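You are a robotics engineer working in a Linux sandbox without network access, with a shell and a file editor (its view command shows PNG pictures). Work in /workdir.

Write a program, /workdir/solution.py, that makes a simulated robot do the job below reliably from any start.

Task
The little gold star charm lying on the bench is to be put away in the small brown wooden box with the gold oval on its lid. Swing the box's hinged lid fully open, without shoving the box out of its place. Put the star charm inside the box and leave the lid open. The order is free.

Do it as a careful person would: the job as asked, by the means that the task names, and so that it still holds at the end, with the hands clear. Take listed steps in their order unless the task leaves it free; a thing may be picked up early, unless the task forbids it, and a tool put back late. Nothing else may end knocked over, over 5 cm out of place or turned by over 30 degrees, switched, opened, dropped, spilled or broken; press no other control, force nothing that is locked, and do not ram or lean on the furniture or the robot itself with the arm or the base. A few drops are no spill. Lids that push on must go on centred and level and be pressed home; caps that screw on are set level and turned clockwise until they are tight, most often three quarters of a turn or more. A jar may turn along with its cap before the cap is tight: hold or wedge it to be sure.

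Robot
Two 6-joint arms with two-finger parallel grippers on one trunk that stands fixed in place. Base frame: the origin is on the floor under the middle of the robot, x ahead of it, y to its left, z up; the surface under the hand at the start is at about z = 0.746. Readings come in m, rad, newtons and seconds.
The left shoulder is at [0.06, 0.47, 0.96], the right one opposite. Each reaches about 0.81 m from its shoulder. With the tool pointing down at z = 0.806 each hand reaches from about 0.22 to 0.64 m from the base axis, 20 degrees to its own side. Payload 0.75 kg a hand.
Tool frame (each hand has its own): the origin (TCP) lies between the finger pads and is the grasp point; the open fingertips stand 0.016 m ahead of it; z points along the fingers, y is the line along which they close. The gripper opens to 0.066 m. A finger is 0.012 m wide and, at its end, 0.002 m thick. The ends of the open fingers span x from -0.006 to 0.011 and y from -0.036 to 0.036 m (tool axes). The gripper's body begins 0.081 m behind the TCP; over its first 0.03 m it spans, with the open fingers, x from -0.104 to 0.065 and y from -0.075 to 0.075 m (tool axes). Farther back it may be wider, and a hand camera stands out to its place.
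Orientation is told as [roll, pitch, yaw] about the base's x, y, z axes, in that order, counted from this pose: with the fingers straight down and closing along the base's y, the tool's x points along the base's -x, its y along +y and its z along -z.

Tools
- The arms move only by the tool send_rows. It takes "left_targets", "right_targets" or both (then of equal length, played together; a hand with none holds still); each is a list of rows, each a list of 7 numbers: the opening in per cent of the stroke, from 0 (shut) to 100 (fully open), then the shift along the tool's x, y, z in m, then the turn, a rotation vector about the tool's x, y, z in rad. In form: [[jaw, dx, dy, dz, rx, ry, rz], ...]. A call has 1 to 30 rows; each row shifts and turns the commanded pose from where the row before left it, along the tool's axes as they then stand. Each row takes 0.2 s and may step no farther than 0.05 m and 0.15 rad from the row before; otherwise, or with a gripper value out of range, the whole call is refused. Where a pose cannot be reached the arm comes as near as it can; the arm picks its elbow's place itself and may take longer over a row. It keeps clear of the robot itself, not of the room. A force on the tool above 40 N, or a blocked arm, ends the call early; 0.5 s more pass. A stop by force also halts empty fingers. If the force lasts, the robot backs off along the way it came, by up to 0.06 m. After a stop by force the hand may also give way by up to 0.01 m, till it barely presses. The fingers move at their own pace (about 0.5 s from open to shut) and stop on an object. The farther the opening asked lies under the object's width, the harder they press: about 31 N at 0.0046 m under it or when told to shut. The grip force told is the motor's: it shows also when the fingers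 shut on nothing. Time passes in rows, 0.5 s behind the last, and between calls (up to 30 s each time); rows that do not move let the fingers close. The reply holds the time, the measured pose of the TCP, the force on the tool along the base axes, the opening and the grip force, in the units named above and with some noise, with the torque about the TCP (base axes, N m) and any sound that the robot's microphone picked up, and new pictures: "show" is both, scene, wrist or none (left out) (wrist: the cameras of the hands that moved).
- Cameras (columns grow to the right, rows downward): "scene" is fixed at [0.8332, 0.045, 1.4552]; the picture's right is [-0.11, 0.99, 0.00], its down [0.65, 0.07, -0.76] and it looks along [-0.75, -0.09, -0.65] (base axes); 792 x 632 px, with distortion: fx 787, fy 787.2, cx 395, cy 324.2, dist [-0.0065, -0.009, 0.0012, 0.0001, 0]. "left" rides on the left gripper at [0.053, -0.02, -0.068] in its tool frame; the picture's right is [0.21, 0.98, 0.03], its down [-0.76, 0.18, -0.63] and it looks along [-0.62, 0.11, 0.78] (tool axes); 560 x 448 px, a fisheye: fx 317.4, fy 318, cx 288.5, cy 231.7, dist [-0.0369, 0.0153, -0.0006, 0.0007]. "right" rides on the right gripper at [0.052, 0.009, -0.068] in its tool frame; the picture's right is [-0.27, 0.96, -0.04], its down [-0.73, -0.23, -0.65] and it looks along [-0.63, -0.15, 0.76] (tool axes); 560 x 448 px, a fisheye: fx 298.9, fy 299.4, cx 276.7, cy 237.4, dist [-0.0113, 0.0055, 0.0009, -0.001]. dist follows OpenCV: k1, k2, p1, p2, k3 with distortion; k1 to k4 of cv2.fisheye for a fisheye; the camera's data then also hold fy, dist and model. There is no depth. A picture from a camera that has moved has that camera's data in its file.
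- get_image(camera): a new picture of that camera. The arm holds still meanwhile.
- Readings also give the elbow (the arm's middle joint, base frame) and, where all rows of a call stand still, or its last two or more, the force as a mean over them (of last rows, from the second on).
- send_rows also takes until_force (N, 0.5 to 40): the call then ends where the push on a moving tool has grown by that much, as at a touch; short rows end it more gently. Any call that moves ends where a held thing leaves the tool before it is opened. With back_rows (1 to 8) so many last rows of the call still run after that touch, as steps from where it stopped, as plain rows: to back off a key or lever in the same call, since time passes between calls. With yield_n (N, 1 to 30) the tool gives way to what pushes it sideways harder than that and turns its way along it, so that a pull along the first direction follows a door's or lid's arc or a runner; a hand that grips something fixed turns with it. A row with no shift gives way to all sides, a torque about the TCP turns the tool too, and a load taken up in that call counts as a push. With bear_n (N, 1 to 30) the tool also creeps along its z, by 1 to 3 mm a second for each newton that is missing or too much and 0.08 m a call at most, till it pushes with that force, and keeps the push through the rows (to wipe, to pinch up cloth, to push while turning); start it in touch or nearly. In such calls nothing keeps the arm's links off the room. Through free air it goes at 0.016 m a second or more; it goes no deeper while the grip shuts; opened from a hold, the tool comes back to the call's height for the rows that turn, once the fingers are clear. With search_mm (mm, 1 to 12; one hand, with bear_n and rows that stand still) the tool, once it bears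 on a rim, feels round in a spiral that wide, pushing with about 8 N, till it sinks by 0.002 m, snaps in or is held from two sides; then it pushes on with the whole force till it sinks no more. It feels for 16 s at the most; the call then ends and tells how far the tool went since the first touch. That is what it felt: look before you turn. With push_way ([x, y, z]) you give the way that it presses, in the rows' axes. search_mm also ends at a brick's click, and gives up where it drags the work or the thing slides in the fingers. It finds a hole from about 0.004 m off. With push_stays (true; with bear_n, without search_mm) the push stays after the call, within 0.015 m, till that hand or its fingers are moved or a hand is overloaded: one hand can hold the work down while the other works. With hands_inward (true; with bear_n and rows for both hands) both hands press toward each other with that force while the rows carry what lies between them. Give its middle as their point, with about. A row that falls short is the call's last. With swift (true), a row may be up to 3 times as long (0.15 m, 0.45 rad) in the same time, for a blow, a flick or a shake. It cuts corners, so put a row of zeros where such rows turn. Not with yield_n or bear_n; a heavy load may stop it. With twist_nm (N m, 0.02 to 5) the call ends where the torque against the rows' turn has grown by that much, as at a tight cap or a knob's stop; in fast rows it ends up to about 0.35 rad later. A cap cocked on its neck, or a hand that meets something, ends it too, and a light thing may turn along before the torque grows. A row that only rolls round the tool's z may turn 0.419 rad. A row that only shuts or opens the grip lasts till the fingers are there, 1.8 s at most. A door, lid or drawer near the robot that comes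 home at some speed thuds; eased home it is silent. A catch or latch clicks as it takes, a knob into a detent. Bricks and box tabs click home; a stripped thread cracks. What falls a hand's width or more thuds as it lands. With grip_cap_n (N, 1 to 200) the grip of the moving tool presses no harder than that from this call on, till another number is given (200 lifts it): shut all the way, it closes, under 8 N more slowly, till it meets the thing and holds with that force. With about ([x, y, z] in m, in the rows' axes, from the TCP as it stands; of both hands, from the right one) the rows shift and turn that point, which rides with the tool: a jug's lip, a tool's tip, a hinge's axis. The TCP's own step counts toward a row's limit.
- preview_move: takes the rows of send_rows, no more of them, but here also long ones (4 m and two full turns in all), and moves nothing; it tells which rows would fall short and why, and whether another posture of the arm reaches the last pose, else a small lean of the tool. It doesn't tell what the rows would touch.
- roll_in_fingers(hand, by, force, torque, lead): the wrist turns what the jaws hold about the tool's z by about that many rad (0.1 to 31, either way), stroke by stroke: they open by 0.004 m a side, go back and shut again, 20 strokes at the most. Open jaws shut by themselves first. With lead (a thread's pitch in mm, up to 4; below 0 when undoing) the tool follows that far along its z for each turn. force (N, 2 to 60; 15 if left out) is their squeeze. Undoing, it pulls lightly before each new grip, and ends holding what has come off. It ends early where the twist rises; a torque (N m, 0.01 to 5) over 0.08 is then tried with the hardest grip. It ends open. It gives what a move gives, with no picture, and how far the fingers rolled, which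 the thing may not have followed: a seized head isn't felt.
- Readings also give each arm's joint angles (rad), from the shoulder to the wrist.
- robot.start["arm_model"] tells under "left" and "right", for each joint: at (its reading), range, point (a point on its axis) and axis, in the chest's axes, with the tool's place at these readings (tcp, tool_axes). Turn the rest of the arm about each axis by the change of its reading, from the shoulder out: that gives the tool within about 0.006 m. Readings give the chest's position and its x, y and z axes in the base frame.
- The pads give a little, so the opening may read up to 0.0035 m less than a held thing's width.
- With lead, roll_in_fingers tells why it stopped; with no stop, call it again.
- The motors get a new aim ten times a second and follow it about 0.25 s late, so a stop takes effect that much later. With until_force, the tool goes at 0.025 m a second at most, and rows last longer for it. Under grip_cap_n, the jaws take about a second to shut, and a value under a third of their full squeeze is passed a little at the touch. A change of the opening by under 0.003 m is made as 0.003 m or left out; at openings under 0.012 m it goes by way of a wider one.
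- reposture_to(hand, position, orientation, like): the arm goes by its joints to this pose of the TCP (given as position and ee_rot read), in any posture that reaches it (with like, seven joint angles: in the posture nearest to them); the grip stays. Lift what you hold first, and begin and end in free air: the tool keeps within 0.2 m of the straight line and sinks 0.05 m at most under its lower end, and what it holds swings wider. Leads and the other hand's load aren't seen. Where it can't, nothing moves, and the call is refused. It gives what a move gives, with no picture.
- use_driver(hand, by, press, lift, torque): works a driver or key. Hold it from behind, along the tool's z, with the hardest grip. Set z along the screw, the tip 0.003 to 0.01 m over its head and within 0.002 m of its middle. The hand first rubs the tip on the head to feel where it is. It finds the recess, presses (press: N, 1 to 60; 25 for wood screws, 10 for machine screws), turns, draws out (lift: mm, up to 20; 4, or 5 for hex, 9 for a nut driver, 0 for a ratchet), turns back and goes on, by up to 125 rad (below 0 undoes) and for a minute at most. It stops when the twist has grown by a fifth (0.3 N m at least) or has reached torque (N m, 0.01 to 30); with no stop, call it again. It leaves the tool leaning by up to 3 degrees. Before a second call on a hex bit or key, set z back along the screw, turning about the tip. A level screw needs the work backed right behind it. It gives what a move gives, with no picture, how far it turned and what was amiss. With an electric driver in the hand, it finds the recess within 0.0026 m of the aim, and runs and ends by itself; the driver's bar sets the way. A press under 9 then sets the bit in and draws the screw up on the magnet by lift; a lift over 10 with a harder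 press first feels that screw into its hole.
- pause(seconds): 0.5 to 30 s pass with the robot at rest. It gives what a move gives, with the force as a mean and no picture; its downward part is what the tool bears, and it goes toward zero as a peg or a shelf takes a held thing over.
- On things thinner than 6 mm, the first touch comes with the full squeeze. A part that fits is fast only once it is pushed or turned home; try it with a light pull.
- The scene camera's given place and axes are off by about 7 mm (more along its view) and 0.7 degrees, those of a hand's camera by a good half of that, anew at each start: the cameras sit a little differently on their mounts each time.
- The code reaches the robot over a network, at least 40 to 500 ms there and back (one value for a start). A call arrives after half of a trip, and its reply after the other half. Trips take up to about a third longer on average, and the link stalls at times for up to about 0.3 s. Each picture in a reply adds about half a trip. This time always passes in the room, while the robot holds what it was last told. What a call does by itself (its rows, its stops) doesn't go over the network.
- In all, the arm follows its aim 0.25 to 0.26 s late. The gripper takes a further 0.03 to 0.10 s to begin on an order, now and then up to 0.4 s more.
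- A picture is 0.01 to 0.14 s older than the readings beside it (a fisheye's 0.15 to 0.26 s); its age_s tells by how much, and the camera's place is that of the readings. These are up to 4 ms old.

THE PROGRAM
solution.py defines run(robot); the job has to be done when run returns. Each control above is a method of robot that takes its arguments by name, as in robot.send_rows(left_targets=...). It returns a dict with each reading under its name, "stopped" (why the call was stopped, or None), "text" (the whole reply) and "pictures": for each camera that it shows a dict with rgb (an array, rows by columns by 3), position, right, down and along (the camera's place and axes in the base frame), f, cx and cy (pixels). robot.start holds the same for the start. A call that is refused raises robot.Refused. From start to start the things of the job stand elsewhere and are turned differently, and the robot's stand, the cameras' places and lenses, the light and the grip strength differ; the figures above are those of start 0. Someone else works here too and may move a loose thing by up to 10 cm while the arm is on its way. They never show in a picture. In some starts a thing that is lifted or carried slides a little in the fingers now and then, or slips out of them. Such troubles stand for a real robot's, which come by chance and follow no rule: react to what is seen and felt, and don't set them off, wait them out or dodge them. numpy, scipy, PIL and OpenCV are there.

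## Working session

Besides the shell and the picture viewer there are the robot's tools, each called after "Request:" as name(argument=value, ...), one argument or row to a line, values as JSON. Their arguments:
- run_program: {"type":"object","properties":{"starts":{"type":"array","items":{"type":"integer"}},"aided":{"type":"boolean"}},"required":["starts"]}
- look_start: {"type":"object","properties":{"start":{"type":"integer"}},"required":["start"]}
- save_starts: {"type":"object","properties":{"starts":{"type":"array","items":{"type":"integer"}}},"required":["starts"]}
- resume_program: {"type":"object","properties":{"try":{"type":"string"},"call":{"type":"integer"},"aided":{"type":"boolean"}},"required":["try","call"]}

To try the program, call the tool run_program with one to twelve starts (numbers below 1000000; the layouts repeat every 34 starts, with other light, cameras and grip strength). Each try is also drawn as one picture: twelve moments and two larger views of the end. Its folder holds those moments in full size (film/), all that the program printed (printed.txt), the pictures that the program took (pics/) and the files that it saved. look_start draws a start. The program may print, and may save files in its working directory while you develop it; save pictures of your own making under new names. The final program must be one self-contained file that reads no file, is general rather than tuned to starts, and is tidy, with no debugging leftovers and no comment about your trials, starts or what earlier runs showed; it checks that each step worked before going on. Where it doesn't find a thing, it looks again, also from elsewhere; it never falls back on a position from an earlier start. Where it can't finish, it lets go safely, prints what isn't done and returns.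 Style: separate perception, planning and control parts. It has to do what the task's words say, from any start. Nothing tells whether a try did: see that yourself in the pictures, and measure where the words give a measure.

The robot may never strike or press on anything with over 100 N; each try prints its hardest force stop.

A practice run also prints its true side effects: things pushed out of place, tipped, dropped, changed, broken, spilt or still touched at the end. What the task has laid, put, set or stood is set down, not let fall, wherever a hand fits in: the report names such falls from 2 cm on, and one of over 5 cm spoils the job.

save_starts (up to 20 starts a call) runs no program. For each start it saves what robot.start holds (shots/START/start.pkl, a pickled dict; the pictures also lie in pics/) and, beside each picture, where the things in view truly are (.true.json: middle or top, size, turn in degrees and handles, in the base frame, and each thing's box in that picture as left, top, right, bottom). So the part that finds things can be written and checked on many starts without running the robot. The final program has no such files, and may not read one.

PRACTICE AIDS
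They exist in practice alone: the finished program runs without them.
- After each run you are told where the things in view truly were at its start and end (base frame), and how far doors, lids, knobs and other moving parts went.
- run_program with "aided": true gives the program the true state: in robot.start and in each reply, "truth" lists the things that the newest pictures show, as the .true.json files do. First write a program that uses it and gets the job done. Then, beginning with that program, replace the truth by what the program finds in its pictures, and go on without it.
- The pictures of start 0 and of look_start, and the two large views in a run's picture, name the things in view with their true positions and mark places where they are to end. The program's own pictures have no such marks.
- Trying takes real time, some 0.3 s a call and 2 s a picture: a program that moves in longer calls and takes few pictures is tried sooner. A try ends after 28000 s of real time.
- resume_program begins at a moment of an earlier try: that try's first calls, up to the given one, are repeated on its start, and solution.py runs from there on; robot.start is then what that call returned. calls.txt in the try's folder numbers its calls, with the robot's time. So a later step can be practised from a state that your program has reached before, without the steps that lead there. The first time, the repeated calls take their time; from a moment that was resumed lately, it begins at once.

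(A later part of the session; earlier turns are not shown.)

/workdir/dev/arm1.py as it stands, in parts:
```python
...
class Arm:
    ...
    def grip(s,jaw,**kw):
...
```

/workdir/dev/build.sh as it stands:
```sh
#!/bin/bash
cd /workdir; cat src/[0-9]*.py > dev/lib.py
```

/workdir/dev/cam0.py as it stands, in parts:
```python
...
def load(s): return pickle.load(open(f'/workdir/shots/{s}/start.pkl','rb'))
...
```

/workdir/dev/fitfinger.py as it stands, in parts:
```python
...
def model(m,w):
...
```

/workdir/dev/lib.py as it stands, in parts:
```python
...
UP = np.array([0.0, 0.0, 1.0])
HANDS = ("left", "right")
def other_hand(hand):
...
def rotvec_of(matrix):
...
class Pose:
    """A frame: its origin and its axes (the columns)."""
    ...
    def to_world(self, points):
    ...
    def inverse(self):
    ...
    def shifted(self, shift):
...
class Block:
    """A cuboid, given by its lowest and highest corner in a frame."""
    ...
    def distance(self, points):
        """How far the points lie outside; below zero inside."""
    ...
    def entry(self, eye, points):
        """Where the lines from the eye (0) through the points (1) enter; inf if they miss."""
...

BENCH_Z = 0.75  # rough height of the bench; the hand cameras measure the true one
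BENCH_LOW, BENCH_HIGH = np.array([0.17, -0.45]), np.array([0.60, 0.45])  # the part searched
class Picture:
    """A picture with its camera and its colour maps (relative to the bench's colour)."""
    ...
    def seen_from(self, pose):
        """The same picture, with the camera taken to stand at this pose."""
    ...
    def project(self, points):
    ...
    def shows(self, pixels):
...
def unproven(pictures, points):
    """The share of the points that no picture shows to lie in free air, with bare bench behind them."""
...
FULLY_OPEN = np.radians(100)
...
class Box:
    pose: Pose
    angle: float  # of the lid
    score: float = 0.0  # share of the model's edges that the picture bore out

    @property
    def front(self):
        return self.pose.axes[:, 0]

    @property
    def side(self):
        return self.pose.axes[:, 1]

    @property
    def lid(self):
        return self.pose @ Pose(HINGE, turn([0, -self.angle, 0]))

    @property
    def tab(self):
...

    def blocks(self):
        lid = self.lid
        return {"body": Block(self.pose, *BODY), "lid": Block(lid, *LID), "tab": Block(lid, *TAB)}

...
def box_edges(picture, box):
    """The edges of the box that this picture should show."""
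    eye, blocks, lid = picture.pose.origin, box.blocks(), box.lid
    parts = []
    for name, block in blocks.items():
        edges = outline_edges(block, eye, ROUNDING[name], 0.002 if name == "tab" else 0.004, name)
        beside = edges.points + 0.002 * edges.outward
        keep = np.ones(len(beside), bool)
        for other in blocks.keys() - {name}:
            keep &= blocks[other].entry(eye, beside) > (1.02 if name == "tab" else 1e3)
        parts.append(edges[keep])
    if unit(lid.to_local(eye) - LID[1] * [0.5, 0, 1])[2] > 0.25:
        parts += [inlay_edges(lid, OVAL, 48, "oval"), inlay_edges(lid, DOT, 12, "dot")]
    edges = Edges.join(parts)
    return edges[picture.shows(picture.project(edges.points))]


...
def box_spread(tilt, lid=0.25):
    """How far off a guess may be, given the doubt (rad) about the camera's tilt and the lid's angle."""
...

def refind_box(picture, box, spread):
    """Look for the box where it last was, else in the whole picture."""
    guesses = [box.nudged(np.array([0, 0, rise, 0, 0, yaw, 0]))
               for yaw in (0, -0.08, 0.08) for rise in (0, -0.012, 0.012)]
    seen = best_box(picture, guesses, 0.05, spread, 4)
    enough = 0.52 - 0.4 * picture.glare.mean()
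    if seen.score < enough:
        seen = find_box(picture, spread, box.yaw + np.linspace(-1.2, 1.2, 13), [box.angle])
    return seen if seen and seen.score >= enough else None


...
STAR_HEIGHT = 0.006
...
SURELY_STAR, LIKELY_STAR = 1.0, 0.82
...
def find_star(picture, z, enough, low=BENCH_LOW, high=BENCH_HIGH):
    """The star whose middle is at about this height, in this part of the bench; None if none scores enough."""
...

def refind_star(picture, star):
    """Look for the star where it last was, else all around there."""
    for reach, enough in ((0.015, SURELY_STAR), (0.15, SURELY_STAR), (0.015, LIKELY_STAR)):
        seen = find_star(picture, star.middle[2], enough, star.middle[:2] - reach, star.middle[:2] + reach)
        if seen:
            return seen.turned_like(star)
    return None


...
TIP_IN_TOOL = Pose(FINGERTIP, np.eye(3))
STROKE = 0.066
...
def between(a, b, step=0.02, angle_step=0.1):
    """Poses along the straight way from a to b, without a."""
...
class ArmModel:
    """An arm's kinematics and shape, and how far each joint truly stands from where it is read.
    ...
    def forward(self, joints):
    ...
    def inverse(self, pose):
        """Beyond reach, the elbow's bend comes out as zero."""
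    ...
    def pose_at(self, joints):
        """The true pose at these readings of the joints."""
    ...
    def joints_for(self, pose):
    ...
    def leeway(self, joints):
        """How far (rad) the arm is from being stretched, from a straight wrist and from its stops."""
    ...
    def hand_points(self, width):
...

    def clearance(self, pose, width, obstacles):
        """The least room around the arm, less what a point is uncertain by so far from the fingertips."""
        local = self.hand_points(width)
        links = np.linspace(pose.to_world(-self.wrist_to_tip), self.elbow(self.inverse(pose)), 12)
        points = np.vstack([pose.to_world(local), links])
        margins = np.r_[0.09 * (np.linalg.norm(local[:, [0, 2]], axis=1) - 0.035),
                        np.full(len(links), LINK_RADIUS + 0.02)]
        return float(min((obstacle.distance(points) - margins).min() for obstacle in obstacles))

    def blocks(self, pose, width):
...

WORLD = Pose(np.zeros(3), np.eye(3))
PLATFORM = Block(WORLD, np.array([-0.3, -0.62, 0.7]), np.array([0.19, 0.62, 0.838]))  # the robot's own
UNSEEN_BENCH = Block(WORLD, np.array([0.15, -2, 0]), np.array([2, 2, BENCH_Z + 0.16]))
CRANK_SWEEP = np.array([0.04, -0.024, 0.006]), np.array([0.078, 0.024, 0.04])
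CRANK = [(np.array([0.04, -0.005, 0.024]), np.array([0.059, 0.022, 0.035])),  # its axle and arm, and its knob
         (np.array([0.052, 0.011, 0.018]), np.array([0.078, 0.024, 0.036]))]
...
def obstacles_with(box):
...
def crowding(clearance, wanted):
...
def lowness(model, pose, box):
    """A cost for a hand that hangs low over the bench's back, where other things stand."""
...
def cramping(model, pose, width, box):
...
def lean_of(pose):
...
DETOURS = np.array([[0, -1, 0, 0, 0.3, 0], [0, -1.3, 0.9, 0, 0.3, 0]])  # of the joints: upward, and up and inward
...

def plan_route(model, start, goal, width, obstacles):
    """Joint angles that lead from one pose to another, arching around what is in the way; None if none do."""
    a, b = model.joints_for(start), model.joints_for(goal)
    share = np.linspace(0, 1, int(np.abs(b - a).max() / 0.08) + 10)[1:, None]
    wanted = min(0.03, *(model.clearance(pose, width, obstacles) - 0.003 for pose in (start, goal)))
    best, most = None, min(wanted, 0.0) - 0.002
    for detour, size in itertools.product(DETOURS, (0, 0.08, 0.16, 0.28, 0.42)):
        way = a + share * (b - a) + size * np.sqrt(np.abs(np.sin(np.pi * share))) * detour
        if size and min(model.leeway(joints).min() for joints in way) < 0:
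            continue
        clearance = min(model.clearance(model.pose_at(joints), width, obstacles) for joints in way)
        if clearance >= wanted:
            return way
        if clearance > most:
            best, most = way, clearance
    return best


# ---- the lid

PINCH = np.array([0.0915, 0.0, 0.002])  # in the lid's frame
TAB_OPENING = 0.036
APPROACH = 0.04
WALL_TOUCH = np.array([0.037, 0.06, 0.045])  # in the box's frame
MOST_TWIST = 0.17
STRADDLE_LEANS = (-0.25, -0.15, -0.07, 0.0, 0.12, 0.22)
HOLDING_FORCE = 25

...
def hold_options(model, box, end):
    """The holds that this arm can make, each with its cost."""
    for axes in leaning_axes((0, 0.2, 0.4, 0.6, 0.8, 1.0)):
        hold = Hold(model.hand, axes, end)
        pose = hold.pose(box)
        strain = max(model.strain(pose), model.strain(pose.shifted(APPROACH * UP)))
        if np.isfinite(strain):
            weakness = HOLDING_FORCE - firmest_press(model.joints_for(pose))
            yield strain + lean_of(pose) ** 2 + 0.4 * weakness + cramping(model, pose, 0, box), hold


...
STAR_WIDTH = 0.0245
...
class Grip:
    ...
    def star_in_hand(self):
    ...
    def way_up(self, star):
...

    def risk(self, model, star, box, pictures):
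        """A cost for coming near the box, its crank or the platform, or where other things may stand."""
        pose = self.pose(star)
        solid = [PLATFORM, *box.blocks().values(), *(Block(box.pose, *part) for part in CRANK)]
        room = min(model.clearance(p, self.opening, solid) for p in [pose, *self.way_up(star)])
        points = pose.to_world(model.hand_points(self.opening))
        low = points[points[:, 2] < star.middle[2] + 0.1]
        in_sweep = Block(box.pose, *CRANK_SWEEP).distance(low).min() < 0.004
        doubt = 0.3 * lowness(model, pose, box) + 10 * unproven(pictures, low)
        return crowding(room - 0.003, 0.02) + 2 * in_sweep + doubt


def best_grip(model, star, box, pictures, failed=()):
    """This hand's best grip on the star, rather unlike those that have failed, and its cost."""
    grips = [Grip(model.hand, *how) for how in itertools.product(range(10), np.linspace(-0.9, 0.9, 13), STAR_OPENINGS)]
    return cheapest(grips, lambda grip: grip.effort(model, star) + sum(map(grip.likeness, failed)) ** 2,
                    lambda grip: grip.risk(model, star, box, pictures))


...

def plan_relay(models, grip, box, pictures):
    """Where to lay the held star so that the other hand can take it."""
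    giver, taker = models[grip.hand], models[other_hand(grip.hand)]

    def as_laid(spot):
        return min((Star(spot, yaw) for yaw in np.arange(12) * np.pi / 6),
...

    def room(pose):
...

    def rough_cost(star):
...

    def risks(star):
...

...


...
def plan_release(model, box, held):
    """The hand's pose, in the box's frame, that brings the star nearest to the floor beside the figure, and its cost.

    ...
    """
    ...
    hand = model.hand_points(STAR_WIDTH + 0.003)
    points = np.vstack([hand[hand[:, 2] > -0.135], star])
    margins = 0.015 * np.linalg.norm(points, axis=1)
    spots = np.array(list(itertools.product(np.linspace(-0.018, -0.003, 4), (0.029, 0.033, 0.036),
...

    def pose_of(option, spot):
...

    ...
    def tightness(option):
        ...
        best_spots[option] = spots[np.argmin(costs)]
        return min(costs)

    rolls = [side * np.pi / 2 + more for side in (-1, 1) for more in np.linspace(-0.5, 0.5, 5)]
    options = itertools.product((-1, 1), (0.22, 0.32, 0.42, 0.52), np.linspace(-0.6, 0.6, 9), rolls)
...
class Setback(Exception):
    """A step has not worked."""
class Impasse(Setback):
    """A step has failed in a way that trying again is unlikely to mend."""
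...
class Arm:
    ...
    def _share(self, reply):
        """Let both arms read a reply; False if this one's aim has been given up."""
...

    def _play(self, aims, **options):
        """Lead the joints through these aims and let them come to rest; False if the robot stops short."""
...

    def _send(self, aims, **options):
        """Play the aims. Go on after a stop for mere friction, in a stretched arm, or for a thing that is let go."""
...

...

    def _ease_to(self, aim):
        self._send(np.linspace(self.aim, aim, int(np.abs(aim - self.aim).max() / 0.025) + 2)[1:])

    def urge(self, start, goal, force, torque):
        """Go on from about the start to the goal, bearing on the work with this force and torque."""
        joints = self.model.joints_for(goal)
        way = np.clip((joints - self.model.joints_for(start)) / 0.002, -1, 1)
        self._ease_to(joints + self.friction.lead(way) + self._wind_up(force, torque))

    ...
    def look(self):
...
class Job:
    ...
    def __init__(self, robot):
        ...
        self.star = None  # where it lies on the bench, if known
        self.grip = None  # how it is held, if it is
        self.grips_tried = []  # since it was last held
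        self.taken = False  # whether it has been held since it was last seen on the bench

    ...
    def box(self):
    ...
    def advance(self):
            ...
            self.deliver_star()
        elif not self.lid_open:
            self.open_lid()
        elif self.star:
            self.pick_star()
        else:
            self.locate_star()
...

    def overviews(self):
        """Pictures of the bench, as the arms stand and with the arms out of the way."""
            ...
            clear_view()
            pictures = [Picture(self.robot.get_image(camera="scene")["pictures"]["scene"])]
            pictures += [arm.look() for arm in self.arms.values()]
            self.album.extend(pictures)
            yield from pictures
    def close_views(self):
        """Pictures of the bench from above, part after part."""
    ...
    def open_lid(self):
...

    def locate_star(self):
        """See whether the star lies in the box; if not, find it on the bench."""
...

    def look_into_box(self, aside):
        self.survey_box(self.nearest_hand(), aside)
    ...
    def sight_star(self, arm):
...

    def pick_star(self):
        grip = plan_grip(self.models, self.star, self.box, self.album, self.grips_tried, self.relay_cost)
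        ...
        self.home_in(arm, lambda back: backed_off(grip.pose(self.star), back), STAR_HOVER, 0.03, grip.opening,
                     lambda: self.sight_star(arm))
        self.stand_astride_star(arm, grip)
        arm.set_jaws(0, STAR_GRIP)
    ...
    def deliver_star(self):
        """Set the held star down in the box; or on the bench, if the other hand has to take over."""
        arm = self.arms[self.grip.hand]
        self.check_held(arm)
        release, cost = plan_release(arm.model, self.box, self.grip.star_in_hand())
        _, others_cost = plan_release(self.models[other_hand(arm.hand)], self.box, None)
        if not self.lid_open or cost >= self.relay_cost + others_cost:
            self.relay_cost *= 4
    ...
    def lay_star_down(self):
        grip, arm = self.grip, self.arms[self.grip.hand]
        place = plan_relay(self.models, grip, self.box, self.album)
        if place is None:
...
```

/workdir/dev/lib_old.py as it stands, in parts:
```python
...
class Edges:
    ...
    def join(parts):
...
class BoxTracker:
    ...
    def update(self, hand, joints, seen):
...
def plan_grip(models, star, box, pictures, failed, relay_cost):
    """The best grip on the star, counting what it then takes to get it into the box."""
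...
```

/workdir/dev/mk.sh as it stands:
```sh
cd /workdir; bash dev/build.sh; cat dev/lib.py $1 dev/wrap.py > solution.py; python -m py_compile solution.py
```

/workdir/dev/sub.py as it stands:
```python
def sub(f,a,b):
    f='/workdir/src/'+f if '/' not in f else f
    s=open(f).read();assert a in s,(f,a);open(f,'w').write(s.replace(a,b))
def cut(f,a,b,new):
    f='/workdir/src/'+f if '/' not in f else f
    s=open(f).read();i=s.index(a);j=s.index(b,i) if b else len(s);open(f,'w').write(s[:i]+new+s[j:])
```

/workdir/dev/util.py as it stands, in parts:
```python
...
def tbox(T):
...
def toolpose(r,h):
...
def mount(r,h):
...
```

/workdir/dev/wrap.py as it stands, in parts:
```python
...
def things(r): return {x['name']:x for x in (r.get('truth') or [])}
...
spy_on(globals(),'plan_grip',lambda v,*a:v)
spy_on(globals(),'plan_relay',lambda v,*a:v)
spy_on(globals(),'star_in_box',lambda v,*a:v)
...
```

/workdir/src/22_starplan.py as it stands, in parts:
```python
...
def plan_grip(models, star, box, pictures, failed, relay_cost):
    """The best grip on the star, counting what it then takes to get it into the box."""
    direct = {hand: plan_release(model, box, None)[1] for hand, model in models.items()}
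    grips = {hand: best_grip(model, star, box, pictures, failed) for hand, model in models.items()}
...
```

View /workdir/view/a.png

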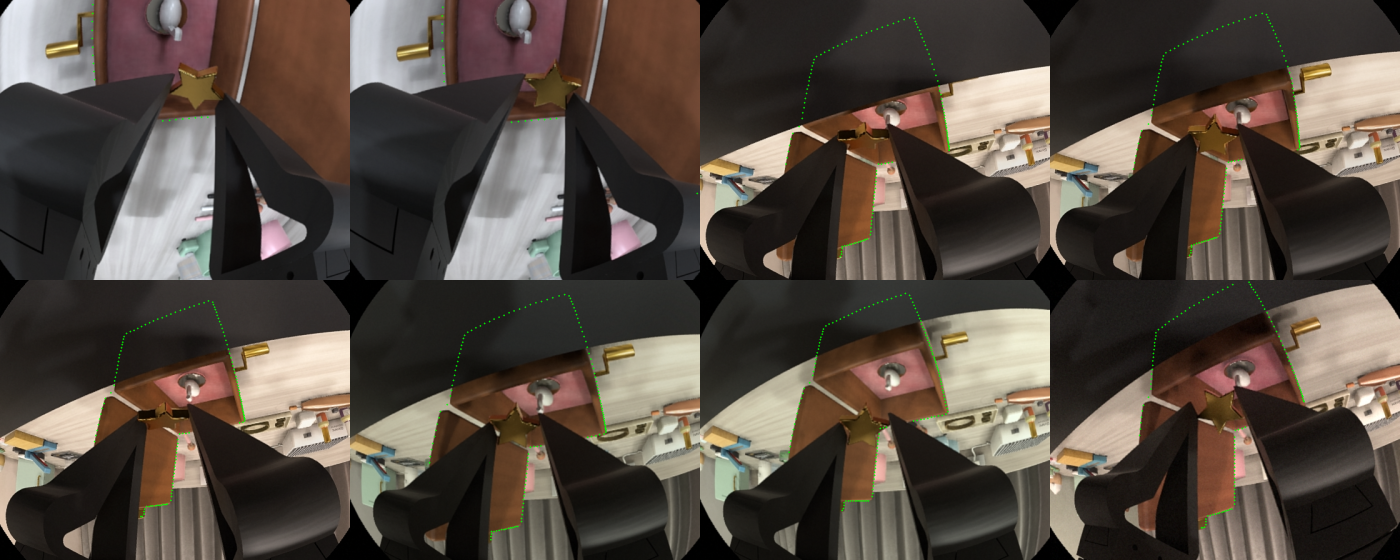

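```bash
cd /workdir; grep -h -i -m2 "short\|would" runs/00[1-3]*/printed.txt | cut -c1-700 | head -3; cat src/00_head.py | sed -n '1,30p;70,106p'
```

```text
{'stopped': None, 'text': "left hand would fall short: row 2 (row 2: the arm would meet the robot's body; short by 0.038 m and 0.0 rad; no clear posture reaches the last pose from here)", 'left hand would fall short': "row 2 (row 2: the arm would meet the robot's body; short by 0.038 m and 0.0 rad; no clear posture reaches the last pose from here)", 'truth': [{'name': 'music box lid', 'centre': [0.317, 0.182, 0.815], 'handles': [[0.353, 0.146, 0.813]], 'moves': 'turns', 'axis': [-0.71, -0.71, 0.0], 'pivot': [0.287, 0.212, 0.811], 'now': -0.0, 'shut_open': [0.0, 100.0]}, {'name': 'star charm', 'centre': [0.424, -0.153, 0.75], 'size': [0.025, 0.027, 0.006], 'yaw': -70.0, 'tilt': 0, 'foot_top_z
"""Open the wooden box's lid and put the gold star charm inside.

Perception fits models of the box, the star and the fingers to the pictures.
Planning picks the hand and the tool poses that reach and keep clear.
Control moves the soft arms there by eye and checks each step.
"""
import copy
import itertools
from collections import deque
from contextlib import contextmanager, suppress
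from dataclasses import dataclass, replace

import cv2
import numpy as np
from scipy.optimize import least_squares
from scipy.spatial.transform import Rotation

UP = np.array([0.0, 0.0, 1.0])
HANDS = ("left", "right")


def other_hand(hand):
    return HANDS[1 - HANDS.index(hand)]


# ================================================================== geometry

def unit(v):
    v = np.asarray(v, float)
    return v / (np.linalg.norm(v, axis=-1, keepdims=True) + 1e-12)

    def turned_about(self, point, rotvec):
        spin = turn(rotvec)
        return Pose(point + spin @ (self.origin - point), spin @ self.axes)

    def step_to(self, other):
        return np.r_[other.origin - self.origin, rotvec_of(other.axes @ self.axes.T)]

    def __matmul__(self, other):
        return Pose(self.to_world(other.origin), self.axes @ other.axes)


@dataclass(frozen=True)
class Block:
    """A cuboid, given by its lowest and highest corner in a frame."""
    pose: Pose
    low: np.ndarray
    high: np.ndarray

    def corners(self):
        return self.pose.to_world(list(itertools.product(*zip(self.low, self.high))))

    def distance(self, points):
        """How far the points lie outside; below zero inside."""
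        local = self.pose.to_local(points)
        beyond = np.maximum(self.low - local, local - self.high)
        return np.linalg.norm(np.maximum(beyond, 0), axis=-1) + np.minimum(beyond.max(-1), 0)

    def entry(self, eye, points):
        """Where the lines from the eye (0) through the points (1) enter; inf if they miss."""
        start = self.pose.to_local(eye)
        way = self.pose.to_local(points) - start + 1e-12
        a, b = (self.low - start) / way, (self.high - start) / way
        near, far = np.minimum(a, b).max(-1), np.maximum(a, b).min(-1)
        return np.where((near < far) & (far > 0), near, np.inf)
```

```bash
cd /workdir; cp dev/lib.py dev/lib_old.py; cd dev; cat > ed.py <<'E'
from sub import *
# platform is known to perception too
sub('21_plan.py','''WORLD = Pose(np.zeros(3), np.eye(3))
PLATFORM = Block(WORLD, np.array([-0.3, -0.62, 0.7]), np.array([0.19, 0.62, 0.838]))  # the robot's own
''','')
sub('10_picture.py','''BENCH_Z = 0.75 ''','''WORLD = Pose(np.zeros(3), np.eye(3))
PLATFORM = Block(WORLD, np.array([-0.3, -0.62, 0.7]), np.array([0.19, 0.62, 0.838]))  # the robot's own
BENCH_Z = 0.75 ''')
sub('12_box.py',"    return edges[picture.shows(picture.project(edges.points))]","    return edges[picture.shows(picture.project(edges.points)) & (PLATFORM.entry(eye, edges.points) > 1)]")
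# routes
sub('20_kin.py','''    def clearance(self, pose, width, obstacles):
        """The least room around the arm, less what a point is uncertain by so far from the fingertips."""''','''    def clearances(self, pose, width, obstacles):
        """The arm's room from each obstacle, less what a point is uncertain by so far from the fingertips."""''')
sub('20_kin.py','''        return float(min((obstacle.distance(points) - margins).min() for obstacle in obstacles))
''','''        return np.array([(obstacle.distance(points) - margins).min() for obstacle in obstacles])

    def clearance(self, pose, width, obstacles):
        return float(self.clearances(pose, width, obstacles).min())
''')
cut('21_plan.py','def plan_route','# ---- the lid','''def plan_route(model, start, goal, width, obstacles):
    """Joint angles that lead from one pose to another, arching around what is in the way; None if none do."""
    a, b = model.joints_for(start), model.joints_for(goal)
    share = np.linspace(0, 1, int(np.abs(b - a).max() / 0.08) + 10)[1:, None]
    ends = np.array([start.origin, goal.origin])
    at_ends = np.array([model.clearances(pose, width, obstacles) for pose in (start, goal)]) - 0.003

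    def ease(joints):
        """1 with the room wanted, 0 with the least that will do. A tight end excuses only the way near it."""
        pose = model.pose_at(joints)
        wanted = (at_ends + 0.15 * np.linalg.norm(ends - pose.origin, axis=1)[:, None]).min(0).clip(None, 0.035)
        return 1 + ((model.clearances(pose, width, obstacles) - wanted) / np.maximum(0.6 * wanted, 0.002)).min()

    best, most = None, 0.0
    for size, detour in [(0, 0), *itertools.product((0.08, 0.16, 0.28, 0.42), DETOURS)]:
        way = a + share * (b - a) + size * np.sqrt(np.abs(np.sin(np.pi * share))) * detour
        if size and min(model.leeway(joints).min() for joints in way) < 0:
            continue
        least = min(map(ease, np.vstack([way, (way + np.vstack([a, way[:-1]])) / 2])))
        if least >= 1:
            return way
        if least > most:
            best, most = way, least
    return best


''')
sub('21_plan.py','''            yield strain + lean_of(pose) ** 2 + 0.4 * weakness + cramping(model, pose, 0, box), hold
''','''            no_room_to_press = 2 * crowding(model.clearance(pose, 0, [PLATFORM]), 0.06)  # the aim lies that far below
            yield strain + lean_of(pose) ** 2 + 0.4 * weakness + no_room_to_press + cramping(model, pose, 0, box), hold
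''')
# release
sub('22_starplan.py','''    points = np.vstack([hand[hand[:, 2] > -0.135], star])
''','''    points = np.vstack([hand[hand[:, 2] > -0.135], *(star - back * UP for back in np.linspace(0, 0.036, 5))])
''')
sub('22_starplan.py','''        return min(costs)

''','''        return min(costs) + cramping(model, box.pose @ pose_of(option, best_spots[option]), STAR_WIDTH, box)

''')
cut('22_starplan.py','    def risk(self','def best_grip','''    def room(self, model, star, box):
        solid = [PLATFORM, *box.blocks().values(), *(Block(box.pose, *part) for part in CRANK)]
        return min(model.clearance(pose, self.opening, solid) for pose in [self.pose(star), *self.way_up(star)])

    def risk(self, model, star, box, pictures):
        """A cost for coming near the box, its crank or the platform, or where other things may stand."""
        pose = self.pose(star)
        points = pose.to_world(model.hand_points(self.opening))
        low = points[points[:, 2] < star.middle[2] + 0.1]
        in_sweep = Block(box.pose, *CRANK_SWEEP).distance(low).min() < 0.004
        doubt = 0.3 * lowness(model, pose, box) + 10 * unproven(pictures, low)
        return crowding(self.room(model, star, box) - 0.003, 0.02) + 2 * in_sweep + doubt


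''')
sub('22_starplan.py','''    """Where to lay the held star so that the other hand can take it."""
    giver, taker = models[grip.hand], models[other_hand(grip.hand)]
''','''    """Where to lay the held star for the hand that best reaches into the box."""
    giver, taker = models[grip.hand], min(models.values(), key=lambda model: plan_release(model, box, None)[1])
''')
sub('12_box.py','''    def blocks(self):
        lid = self.lid''','''    @property
    def opened(self):
        return replace(self, angle=FULLY_OPEN)

    def blocks(self):
        lid = self.lid''')
sub('12_box.py','''def refind_box(''','''def aligned_with(picture, box):
    """The picture with its camera shifted so that the box shows where it is known to be."""
    seen = refind_box(picture, box, box_spread(0.01, 0.04))
    if seen is None or np.linalg.norm(box.pose.origin - seen.pose.origin) > 0.04:
        return picture
    return picture.seen_from(picture.pose.shifted(box.pose.origin - seen.pose.origin))


def refind_box(''')
sub('13_star.py','''def refind_star(''','''def star_on_bench(picture, box):
    star = find_star(picture, box.pose.origin[2] + STAR_HEIGHT / 2, SURELY_STAR)
    return star if star and box.blocks()["body"].entry(picture.pose.origin, star.middle) > 1 else None


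def refind_star(''')
# arm
cut('30_arm.py','    def _play(','    def _send(','''    def _rows(self, aims):
        """The rows that lead the joints through these aims and let them come to rest, call by call."""
        tools = [self.model.forward(aim) @ TIP_IN_TOOL.inverse() for aim in [self.aim, *aims, aims[-1]]]
        tools = tools[:1] + [pose for a, b in zip(tools, tools[1:]) for pose in between(a, b, 0.049, 0.149)]
        steps = [a.inverse() @ b for a, b in zip(tools, tools[1:])]
        jaw = min(100.0, 100 * self.opening / STROKE)
        rows = [np.r_[jaw, step.origin, rotvec_of(step.axes)].tolist() for step in steps]
        return [{self.hand + "_targets": rows[first:first + 30]} for first in range(0, len(rows), 30)]

    def _play(self, aims, **options):
        """Lead the joints through these aims; False if the robot stops short."""
        for rows in self._rows(aims):
            try:
                reply = self.robot.send_rows(**rows, **options)
            except self.robot.Refused as refusal:
                raise Setback(f"a move of the {self.hand} hand was refused: {refusal}") from refusal
            if not self._share(reply):
                if not self.stop:  # out of reach: the aim stays ahead of the joints
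                    self.aim = self.joints + np.clip(aims[-1] - self.joints, *map(self.friction.lead, (-1, 1)))
                return False
        self.aim = aims[-1]
        return True

''')
cut('30_arm.py','    def _ease_to(','    def urge(','''    def _ease_to(self, aim):
        """Go to this aim, or as far toward it as the robot allows, which keeps even the aim clear of itself."""
        for change in np.outer([1, 0.5, 0.25], aim - self.aim):
            aims = np.linspace(self.aim, self.aim + change, int(np.abs(change).max() / 0.025) + 2)[1:]
            if "fall short" not in self.robot.preview_move(**self._rows(aims)[0])["text"]:
                return self._send(aims)

''')
# job
sub('40_job.py','''        elif not self.lid_open:
            self.open_lid()
        elif self.star:
            self.pick_star()
''','''        elif not (self.lid_open or self.star_goes_first()):
            self.open_lid()
        elif self.star:
            self.pick_star()
''')
sub('40_job.py','''            pictures = [Picture(self.robot.get_image(camera="scene")["pictures"]["scene"])]
            pictures += [arm.look() for arm in self.arms.values()]
''','''            pictures = [self.scene_view(), *(arm.look() for arm in self.arms.values())]
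''')
sub('40_job.py','''    def overviews(self):''','''    def scene_view(self):
        picture = Picture(self.robot.get_image(camera="scene")["pictures"]["scene"])
        return picture if self.box_lost else aligned_with(picture, self.box)

    def overviews(self):''')
cut('40_job.py','    def locate_star(self):','    def look_into_box','''    def star_goes_first(self):
        """Whether the star has to be moved before the open lid bars the way to it. This is asked up to three times."""
        if self.star_checks == 0:
            return False
        pictures = (picture if picture.fisheye else aligned_with(picture, self.box) for picture in list(self.album))
        star = self.star or next(filter(None, (star_on_bench(picture, self.box) for picture in pictures)), None)
        barred = star is not None and lid_would_bar(self.models, star, self.box, self.album)
        self.star, self.star_checks = (star, self.star_checks - 1) if barred else (None, 0)
        return barred

    def locate_star(self):
        """See whether the star lies in the box; if not, find it on the bench."""
        if self.taken and self.look_into_box(0.0):
            return
        misled = len(self.grips_tried) % 3 == 2  # from afar, something else may look like the star
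        for thorough in (misled, not misled):
            for picture in self.close_views() if thorough else self.overviews():
                self.star = star_on_bench(picture, self.box)
                if self.star:
                    self.taken = False
                    return
            if self.taken and not thorough and (self.look_into_box(0.5) or self.look_into_box(-0.5)):
                return
        raise Impasse("the star is nowhere to be seen")

''')
sub('40_job.py','''        self.grip = None  # how it is held, if it is
''','''        self.star_checks = 3  # left to see whether it lies in the lid's way
        self.grip = None  # how it is held, if it is
''')
sub('40_job.py','''                     lambda: self.sight_star(arm))
''','''                     lambda: self.check_room(arm, grip))
''')
sub('40_job.py','''    def pick_star(self):''','''    def check_room(self, arm, grip):
        self.sight_star(arm)
        if grip.room(arm.model, self.star, self.box) < 0:
            raise Setback("there is no room for this grip on the star")

    def pick_star(self):''')
sub('22_starplan.py','''def plan_relay(''','''def lid_would_bar(models, star, box, pictures):
    """Whether the star will be far harder to take once the lid is open."""
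    now, later = (min(best_grip(model, star, state, pictures)[1] for model in models.values())
                  for state in (box, box.opened))
    return later > now + 3


def plan_relay(''')
sub('40_job.py','''        release, cost = plan_release(arm.model, self.box, self.grip.star_in_hand())
''','''        if not self.lid_open:
            return self.lay_star_down()
        release, cost = plan_release(arm.model, self.box, self.grip.star_in_hand())
''')
sub('40_job.py',"if not self.lid_open or cost >= self.relay_cost + others_cost:","if cost >= self.relay_cost + others_cost:")
sub('40_job.py',"or on the bench, if the other hand has to take over.","or on the bench, till the lid is open or for the other hand.")
sub('40_job.py',"plan_relay(self.models, grip, self.box, self.album)","plan_relay(self.models, grip, self.box.opened, self.album)")
E
python ed.py; cd ..; bash dev/mk.sh; cat > dev/rt2.py <<'E'
from rt import *
import lib_old
from multiprocessing import Pool
def one(d):
    try: D=pickle.load(open(d+'/log.pkl','rb'))
    except FileNotFoundError: return []
    L=D['log'];T=things(D['start']);R=[]
    if 'music box' not in T: return []
    M={h:ArmModel(D['start'],h,mount(D['start'],h)[0].origin) for h in HANDS}
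    P={h:toolpose(D['start'],h)@TIP_IN_TOOL for h in HANDS};W={h:.066 for h in HANDS}
    for i,e in enumerate(L):
        if 'q' in e:
            h=e['h'];o=other_hand(h);new=Pose(*e['pose']);M[h].zeros=M[h].inverse(new)-e['q'];w=e['r'][h+'_width']
            if e['tag'].startswith('travel'):
                obs=obstacles_with(tbox(T))+M[o].blocks(P[o],W[o]);ww=max(w,W[h])
                t=time.time();r=plan_route(M[h],P[h],new,ww,obs);t=time.time()-t
                r0=lib_old.plan_route(M[h],P[h],new,ww,obs)
                def mid(r): 
                    if r is None: return None
                    c=[M[h].clearance(p,ww,obs) for p in map(M[h].pose_at,r) if min(np.linalg.norm(p.origin-x.origin) for x in (P[h],new))>.06];return round(1e3*min(c)) if c else 99
                R.append((d[5:],i+1,e['tag'][14:],mid(r),mid(r0),round(t,1)))
            P[h]=new;W[h]=w
        T={**T,**things(e['r'])}
    return R
with Pool(4) as P: R=sum(P.map(one,sorted(glob.glob('runs/04[69]*')+glob.glob('runs/05[034]*'))),[])
print(len(R),'time',np.percentile([r[5] for r in R],[50,90,100]))
print('none',[r for r in R if r[3] is None])
print('new tight',sorted([r for r in R if r[3] is not None],key=lambda r:r[3])[:8])
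print('old tight',sorted([r for r in R if r[4] is not None],key=lambda r:r[4])[:8])
E
python dev/rt2.py
```

```text
688 time [0.1 0.3 1.2]
none []
new tight [('054_start142', 47, 'park', 18, 20, 1.2), ('050_start116', 194, 'home_in', 31, 31, 0.6), ('054_start142', 512, 'park', 31, 16, 0.5), ('049_start69', 98, 'park', 33, 39, 1.0), ('046_start56', 24, 'home_in', 35, 35, 0.6), ('050_start69', 57, 'park', 35, 17, 0.7), ('050_start91', 148, 'view_from_above', 35, 99, 0.3), ('050_start116', 122, 'home_in', 36, 36, 0.3)]
old tight [('054_start150', 132, 'home_in', 47, 5, 0.3), ('054_start142', 512, 'park', 31, 16, 0.5), ('050_start69', 57, 'park', 35, 17, 0.7), ('054_start142', 47, 'park', 18, 20, 1.2), ('049_start82', 152, 'home_in', 49, 25, 0.6), ('054_start142', 123, 'park', 51, 25, 1.0), ('054_start142', 200, 'park', 40, 28, 1.1), ('054_start159', 124, 'home_in', 48, 28, 0.6)]
```

Request:
save_starts(
  starts=[20,21,22,23,24,25,26,27,28,29,30,31,32,33],
)

```text
shots/20: start.pkl, pics/000_scene.true.json, pics/000_right.true.json, pics/000_left.true.json
shots/21: start.pkl, pics/000_scene.true.json, pics/000_right.true.json, pics/000_left.true.json
shots/22: start.pkl, pics/000_scene.true.json, pics/000_right.true.json, pics/000_left.true.json
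shots/23: start.pkl, pics/000_scene.true.json, pics/000_right.true.json, pics/000_left.true.json
shots/24: start.pkl, pics/000_scene.true.json, pics/000_right.true.json, pics/000_left.true.json
shots/25: start.pkl, pics/000_scene.true.json, pics/000_right.true.json, pics/000_left.true.json
shots/26: start.pkl, pics/000_scene.true.json, pics/000_right.true.json, pics/000_left.true.json
shots/27: start.pkl, pics/000_scene.true.json, pics/000_right.true.json, pics/000_left.true.json
shots/28: start.pkl, pics/000_scene.true.json, pics/000_right.true.json, pics/000_left.true.json
shots/29: start.pkl, pics/000_scene.true.json, pics/000_right.true.json, pics/000_left.true.json
shots/30: start.pkl, pics/000_scene.true.json, pics/000_right.true.json, pics/000_left.true.json
shots/31: start.pkl, pics/000_scene.true.json, pics/000_right.true.json, pics/000_left.true.json
shots/32: start.pkl, pics/000_scene.true.json, pics/000_right.true.json, pics/000_left.true.json
shots/33: start.pkl, pics/000_scene.true.json, pics/000_right.true.json, pics/000_left.true.json
```

```bash
cd /workdir; cat > dev/p5.py <<'E'
from util import *
import lib_old
from multiprocessing import Pool
def state(s):
    st=load(s);T={}
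    for f in glob.glob(f'shots/{s}/**/*.true.json',recursive=True):
        j=json.load(open(f));j=j['things'] if isinstance(j,dict) else j
        T.update({x['name']:x for x in j})
    M={h:ArmModel(st,h,mount(st,h)[0].origin) for h in HANDS}
    return st,T,M
def one(s):
    st,T,M=state(s);box=tbox(T);p0=Picture(st['pictures']['scene']);p=aligned_with(p0,box);c=np.array(T['star charm']['centre'])
    s0,star=star_on_bench(p0,box),star_on_bench(p,box)
    if star is None: return f'{s} star hidden'
    t=time.time();cs=[min(best_grip(m,star,b,[p])[1] for m in M.values()) for b in (box,box.opened)];t=time.time()-t
    g=plan_grip(M,star,box,[p],[],6.);held=g.star_in_hand()
    rel=[plan_release(M[h],box.opened,held if h==g.hand else None) for h in HANDS];old=[lib_old.plan_release(M[h],box.opened,held if h==g.hand else None)[1] for h in HANDS]
    out=f"{s} err {1e3*np.linalg.norm((s0.middle-c)[:2]):.0f}>{1e3*np.linalg.norm((star.middle-c)[:2]):.0f} grip {g.hand[0]} {cs[0]:.1f}/{cs[1]:.1f} t{t:.0f} rel {rel[0][1]:.1f} {rel[1][1]:.1f} old {old[0]:.1f} {old[1]:.1f}"
    if cs[1]>cs[0]+3: r=plan_relay(M,g,box.opened,[p]);out+=f' RELAY {r and r.middle}'
    return out
if __name__=='__main__':
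  with Pool(4) as P: print('\n'.join(P.map(one,range(34))))
E
python dev/p5.py
```

```text
multiprocessing.pool.RemoteTraceback: 
"""
Traceback (most recent call last):
  File "/workdir/dev/p5.py", line 16, in one
    g=plan_grip(M,star,box,[p],[],6.);held=g.star_in_hand()
                                           ^^^^^^^^^^^^^^
AttributeError: 'NoneType' object has no attribute 'star_in_hand'
"""

The above exception was the direct cause of the following exception:

Traceback (most recent call last):
  File "/workdir/dev/p5.py", line 22, in <module>
    with Pool(4) as P: print('\n'.join(P.map(one,range(34))))
                                       ~~~~~^^^^^^^^^^^^^^^
AttributeError: 'NoneType' object has no attribute 'star_in_hand'
```

```bash
cd /workdir; sed -i 's/g=plan_grip(M,star,box,\[p\],\[\],6.);held=g.star_in_hand()/g=plan_grip(M,star,box,[p],[],6.)\n    if g is None: return f"{s} NO GRIP {star.middle*1e3} {star.score:.2f} true {c*1e3} box {box.pose.origin*1e3} {np.degrees(box.yaw):.0f} {cs}"\n    held=g.star_in_hand()/' dev/p5.py; python dev/p5.py
```

```text
0 NO GRIP [ 418.7 -212.7  749. ] 1.29 true [ 416. -213.  749.] box [282. 133. 746.] -8 [np.float64(1.1270839886553632), np.float64(1.1270839886553632)]
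1 NO GRIP [ 399.3 -160.   757. ] 1.27 true [ 398. -161.  757.] box [329.   4. 754.] 8 [np.float64(2.506403630981184), np.float64(2.506403630981184)]
2 NO GRIP [336.7 -86.  754. ] 1.24 true [335. -85. 754.] box [349.  -4. 751.] -128 [np.float64(9.292661958468331), np.float64(9.292661958468331)]
3 NO GRIP [ 343.3 -272.7  757. ] 1.20 true [ 348. -269.  757.] box [303. 152. 754.] 89 [np.float64(1.0921294200625138), np.float64(1.0921294200625138)]
4 NO GRIP [ 271.3 -156.7  751. ] 1.32 true [ 276. -157.  751.] box [340. -28. 748.] -8 [np.float64(3.341628131093527), np.float64(2.992088002475075)]
5 NO GRIP [291.3  -1.3 748. ] 1.30 true [292.  -4. 748.] box [362. 135. 745.] -120 [np.float64(0.9659263695797197), np.float64(0.9659263695797197)]
6 NO GRIP [ 424.7 -155.3  750. ] 1.26 true [ 424. -153.  750.] box [317. 182. 747.] -45 [np.float64(1.07824640505886), np.float64(1.07824640505886)]
7 NO GRIP [ 418.1 -147.3  750. ] 1.20 true [ 419. -145.  750.] box [373. 197. 747.] -66 [np.float64(1.1758155539496933), np.float64(1.1758155539496933)]
8 NO GRIP [370.   -6.7 755. ] 1.30 true [368.  -5. 755.] box [382. 212. 752.] -80 [np.float64(0.704834271059722), np.float64(0.704834271059722)]
9 NO GRIP [ 322.7 -110.6  758. ] 1.28 true [ 324. -109.  758.] box [299.  78. 755.] 166 [np.float64(1.1225926643402158), np.float64(1.12884039497683)]
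10 NO GRIP [380.7 -88.  757. ] 1.30 true [377. -90. 757.] box [368. 142. 754.] -157 [np.float64(0.9873819084900833), np.float64(0.9873819084900833)]
11 NO GRIP [ 235.3 -204.7  751. ] 1.29 true [ 234. -204.  751.] box [303. -62. 748.] 63 [np.float64(2.0801835690271515), np.float64(3.4772651833578982)]
12 NO GRIP [312. -78. 746.] 1.30 true [314. -77. 746.] box [372. 126. 743.] 106 [np.float64(0.7750514761044289), np.float64(0.7750514761044289)]
13 NO GRIP [ 263.3 -166.   752. ] 1.27 true [ 265. -168.  752.] box [387. -29. 749.] -38 [np.float64(5.285843181650432), np.float64(5.285843181650432)]
14 NO GRIP [313.3 -91.3 746. ] 1.27 true [314. -91. 746.] box [422.   0. 743.] 44 [np.float64(3.409403497500231), np.float64(4.189853596750841)]
15 NO GRIP [ 334.7 -234.   762. ] 1.15 true [ 338. -234.  762.] box [402. -22. 759.] -83 [np.float64(1.209392372703199), np.float64(1.209392372703199)]
16 NO GRIP [469.3 -82.  753. ] 1.28 true [467. -82. 753.] box [391. 100. 750.] 149 [np.float64(1.6442168982204661), np.float64(2.250473022750258)]
17 NO GRIP [320.7 -56.  751. ] 1.32 true [322. -56. 751.] box [311.  96. 748.] -38 [np.float64(3.2706127181536924), np.float64(3.2706127181536924)]
18 NO GRIP [ 300.  -125.3  758. ] 1.30 true [ 303. -126.  758.] box [300.  12. 755.] 1 [np.float64(0.5728122507335338), np.float64(0.6271043293375643)]
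19 NO GRIP [266.   54.7 755. ] 1.24 true [266.  54. 755.] box [307. 155. 752.] 104 [np.float64(5.636755651425661), np.float64(6.8844839456985)]
20 NO GRIP [ 312.7 -179.3  757. ] 1.29 true [ 314. -177.  757.] box [393. 108. 754.] -11 [np.float64(1.1032562162076291), np.float64(1.1032562162076291)]
21 NO GRIP [ 319.3 -192.7  758. ] 1.30 true [ 318. -192.  758.] box [339. 115. 755.] -18 [np.float64(1.0491606311944535), np.float64(1.0491606311944535)]
22 NO GRIP [ 292.  -297.3  757. ] 1.35 true [ 290. -295.  757.] box [310.  39. 754.] -150 [np.float64(3.0167044780620555), np.float64(3.0167044780620555)]
23 NO GRIP [411.3 -98.  752. ] 1.22 true [ 412. -101.  752.] box [274.  56. 749.] 92 [np.float64(4.658858985419142), np.float64(5.41656332933522)]
24 NO GRIP [ 376.7 -144.   746. ] 1.07 true [ 377. -141.  746.] box [356. 276. 743.] -107 [np.float64(0.7931165002383394), np.float64(0.7931165002383394)]
25 NO GRIP [ 371.3 -118.7  748. ] 1.32 true [ 371. -120.  748.] box [414.  96. 745.] -7 [np.float64(3.9650303118637105), np.float64(3.9650303118637105)]
26 NO GRIP [ 294. -200.  759.] 1.29 true [ 292. -198.  759.] box [344. 172. 756.] -146 [np.float64(1.8841467997986796), np.float64(1.8841467997986796)]
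27 NO GRIP [ 384.7 -124.   749. ] 1.29 true [ 387. -121.  749.] box [276. -23. 746.] 88 [np.float64(3.0163068744578334), np.float64(4.838927880193209)]
28 NO GRIP [ 399.3 -124.7  747. ] 1.25 true [ 405. -127.  747.] box [346. 179. 744.] -170 [np.float64(1.8227997169757781), np.float64(1.8227997169757781)]
29 NO GRIP [ 260.7 -226.   761. ] 1.30 true [ 264. -224.  761.] box [390.  83. 758.] 2 [np.float64(2.598520520479072), np.float64(2.598520520479072)]
30 NO GRIP [ 346.6 -175.3  758. ] 1.09 true [ 345. -175.  758.] box [307.  17. 755.] 119 [np.float64(0.7992773992878965), np.float64(0.8813345062326097)]
31 NO GRIP [307.3  34.7 743. ] 1.15 true [305.  35. 743.] box [287. 199. 740.] 25 [np.float64(2.1027418381537704), np.float64(2.280741503185012)]
32 NO GRIP [ 340.  -206.7  762. ] 1.30 true [ 341. -206.  762.] box [375.  -7. 759.] -52 [np.float64(1.1322118368902236), np.float64(1.1322118368902236)]
33 NO GRIP [411.3  25.3 747. ] 1.31 true [408.  26. 747.] box [328. 248. 744.] -169 [np.float64(1.0290898389707064), np.float64(1.0290898389707064)]
```

```bash
cd /workdir/dev; cat > ed.py <<'E'
from sub import *
sub('22_starplan.py',"direct = {hand: plan_release(model, box, None)[1]","direct = {hand: plan_release(model, box.opened, None)[1]")
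E
python ed.py; cd ..; bash dev/mk.sh; python dev/p5.py | paste - - | column -t -s$'\t'
```

```text
bash: column: command not found
```

```bash
cd /workdir; python dev/p5.py
```

```text
0 err 11>3 grip r 1.1/1.1 t1 rel 0.8 2.8 old 0.7 1.8
1 err 18>2 grip r 2.5/2.5 t1 rel 2.1 2.8 old 1.3 1.7
2 err 1>2 grip r 9.3/9.3 t2 rel 1.4 1.1 old 1.3 1.0
3 err 20>6 grip r 1.1/1.1 t1 rel 1.6 inf old 1.4 inf
4 err 13>5 grip r 3.3/3.0 t2 rel 3.0 2.3 old 2.0 1.3
5 err 12>3 grip l 1.0/1.0 t1 rel 1.2 4.5 old 1.0 4.0
6 err 12>2 grip r 1.1/1.1 t0 rel 1.0 3.1 old 0.8 2.4
7 err 16>2 grip l 1.2/1.2 t1 rel 1.2 6.9 old 0.8 6.7
8 err 13>3 grip l 0.7/0.7 t1 rel 1.9 inf old 1.4 inf
9 err 6>2 grip r 1.1/1.1 t1 rel 1.0 1.8 old 1.0 1.5
10 err 16>4 grip l 1.0/1.0 t1 rel 1.3 3.5 old 1.2 2.1
11 err 16>1 grip r 2.1/3.5 t2 rel 0.8 1.6 old 0.8 1.5
12 err 16>2 grip l 0.8/0.8 t1 rel 2.1 inf old 1.7 inf
13 err 5>3 grip r 5.3/5.3 t2 rel inf 2.1 old inf 0.8
14 err 13>1 grip l 3.4/4.2 t2 rel 3.1 inf old 1.5 inf
15 err 11>3 grip r 1.2/1.2 t1 rel 6.9 2.2 old 6.9 1.2
16 err 8>2 grip r 1.6/2.3 t1 rel 1.3 2.6 old 1.1 1.8
17 err 14>1 grip r 3.3/3.3 t2 rel 1.5 1.7 old 0.9 1.5
18 err 9>3 grip r 0.6/0.6 t1 rel 1.2 2.1 old 0.9 1.5
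19 err 7>1 grip l 5.6/6.9 t3 rel 2.0 inf old 1.7 inf
20 err 14>3 grip r 1.1/1.1 t1 rel 2.8 5.1 old 1.3 3.0
21 err 7>1 grip r 1.0/1.0 t1 rel 2.3 3.0 old 0.9 1.8
22 err 16>3 grip r 3.0/3.0 t1 rel 1.2 1.4 old 0.7 1.4
23 err 10>3 grip l 4.7/5.4 t1 rel 1.3 8.4 old 1.3 4.2
24 err 13>3 grip l 0.8/0.8 t1 rel 1.3 inf old 1.1 inf
25 err 14>1 grip l 4.0/4.0 t2 rel 2.5 6.5 old 1.4 3.8
26 err 13>3 grip r 1.9/1.9 t1 rel 0.8 4.4 old 0.8 3.8
27 err 17>4 grip r 3.0/4.8 t2 rel 1.0 2.3 old 1.0 1.7
28 err 14>6 grip l 1.8/1.8 t1 rel 1.4 4.4 old 1.4 3.5
29 err 23>4 grip r 2.6/2.6 t1 rel 2.7 5.1 old 1.3 3.2
30 err 10>2 grip r 0.8/0.9 t1 rel 1.4 1.9 old 1.1 1.6
31 err 9>2 grip l 2.1/2.3 t1 rel 1.6 inf old 1.4 inf
32 err 5>1 grip r 1.1/1.1 t0 rel inf 2.2 old inf 1.0
33 err 19>3 grip l 1.0/1.0 t1 rel 1.6 inf old 1.6 inf
```

```bash
cd /workdir; cat dev/mk.sh; sed -i "s/^spy_on(globals(),'plan_relay',lambda v,\*a:v)/&\nspy_on(globals(),'lid_would_bar',lambda v,*a:v)/" dev/wrap.py; bash dev/mk.sh; cat >> solution.py <<'E'
_lwb=lid_would_bar;_N=[0]
def lid_would_bar(*a):
    _N[0]+=1
    return _lwb(*a) or _N[0]==1
E
```

```text
cd /workdir; bash dev/build.sh; cat dev/lib.py $1 dev/wrap.py > solution.py; python -m py_compile solution.py
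```

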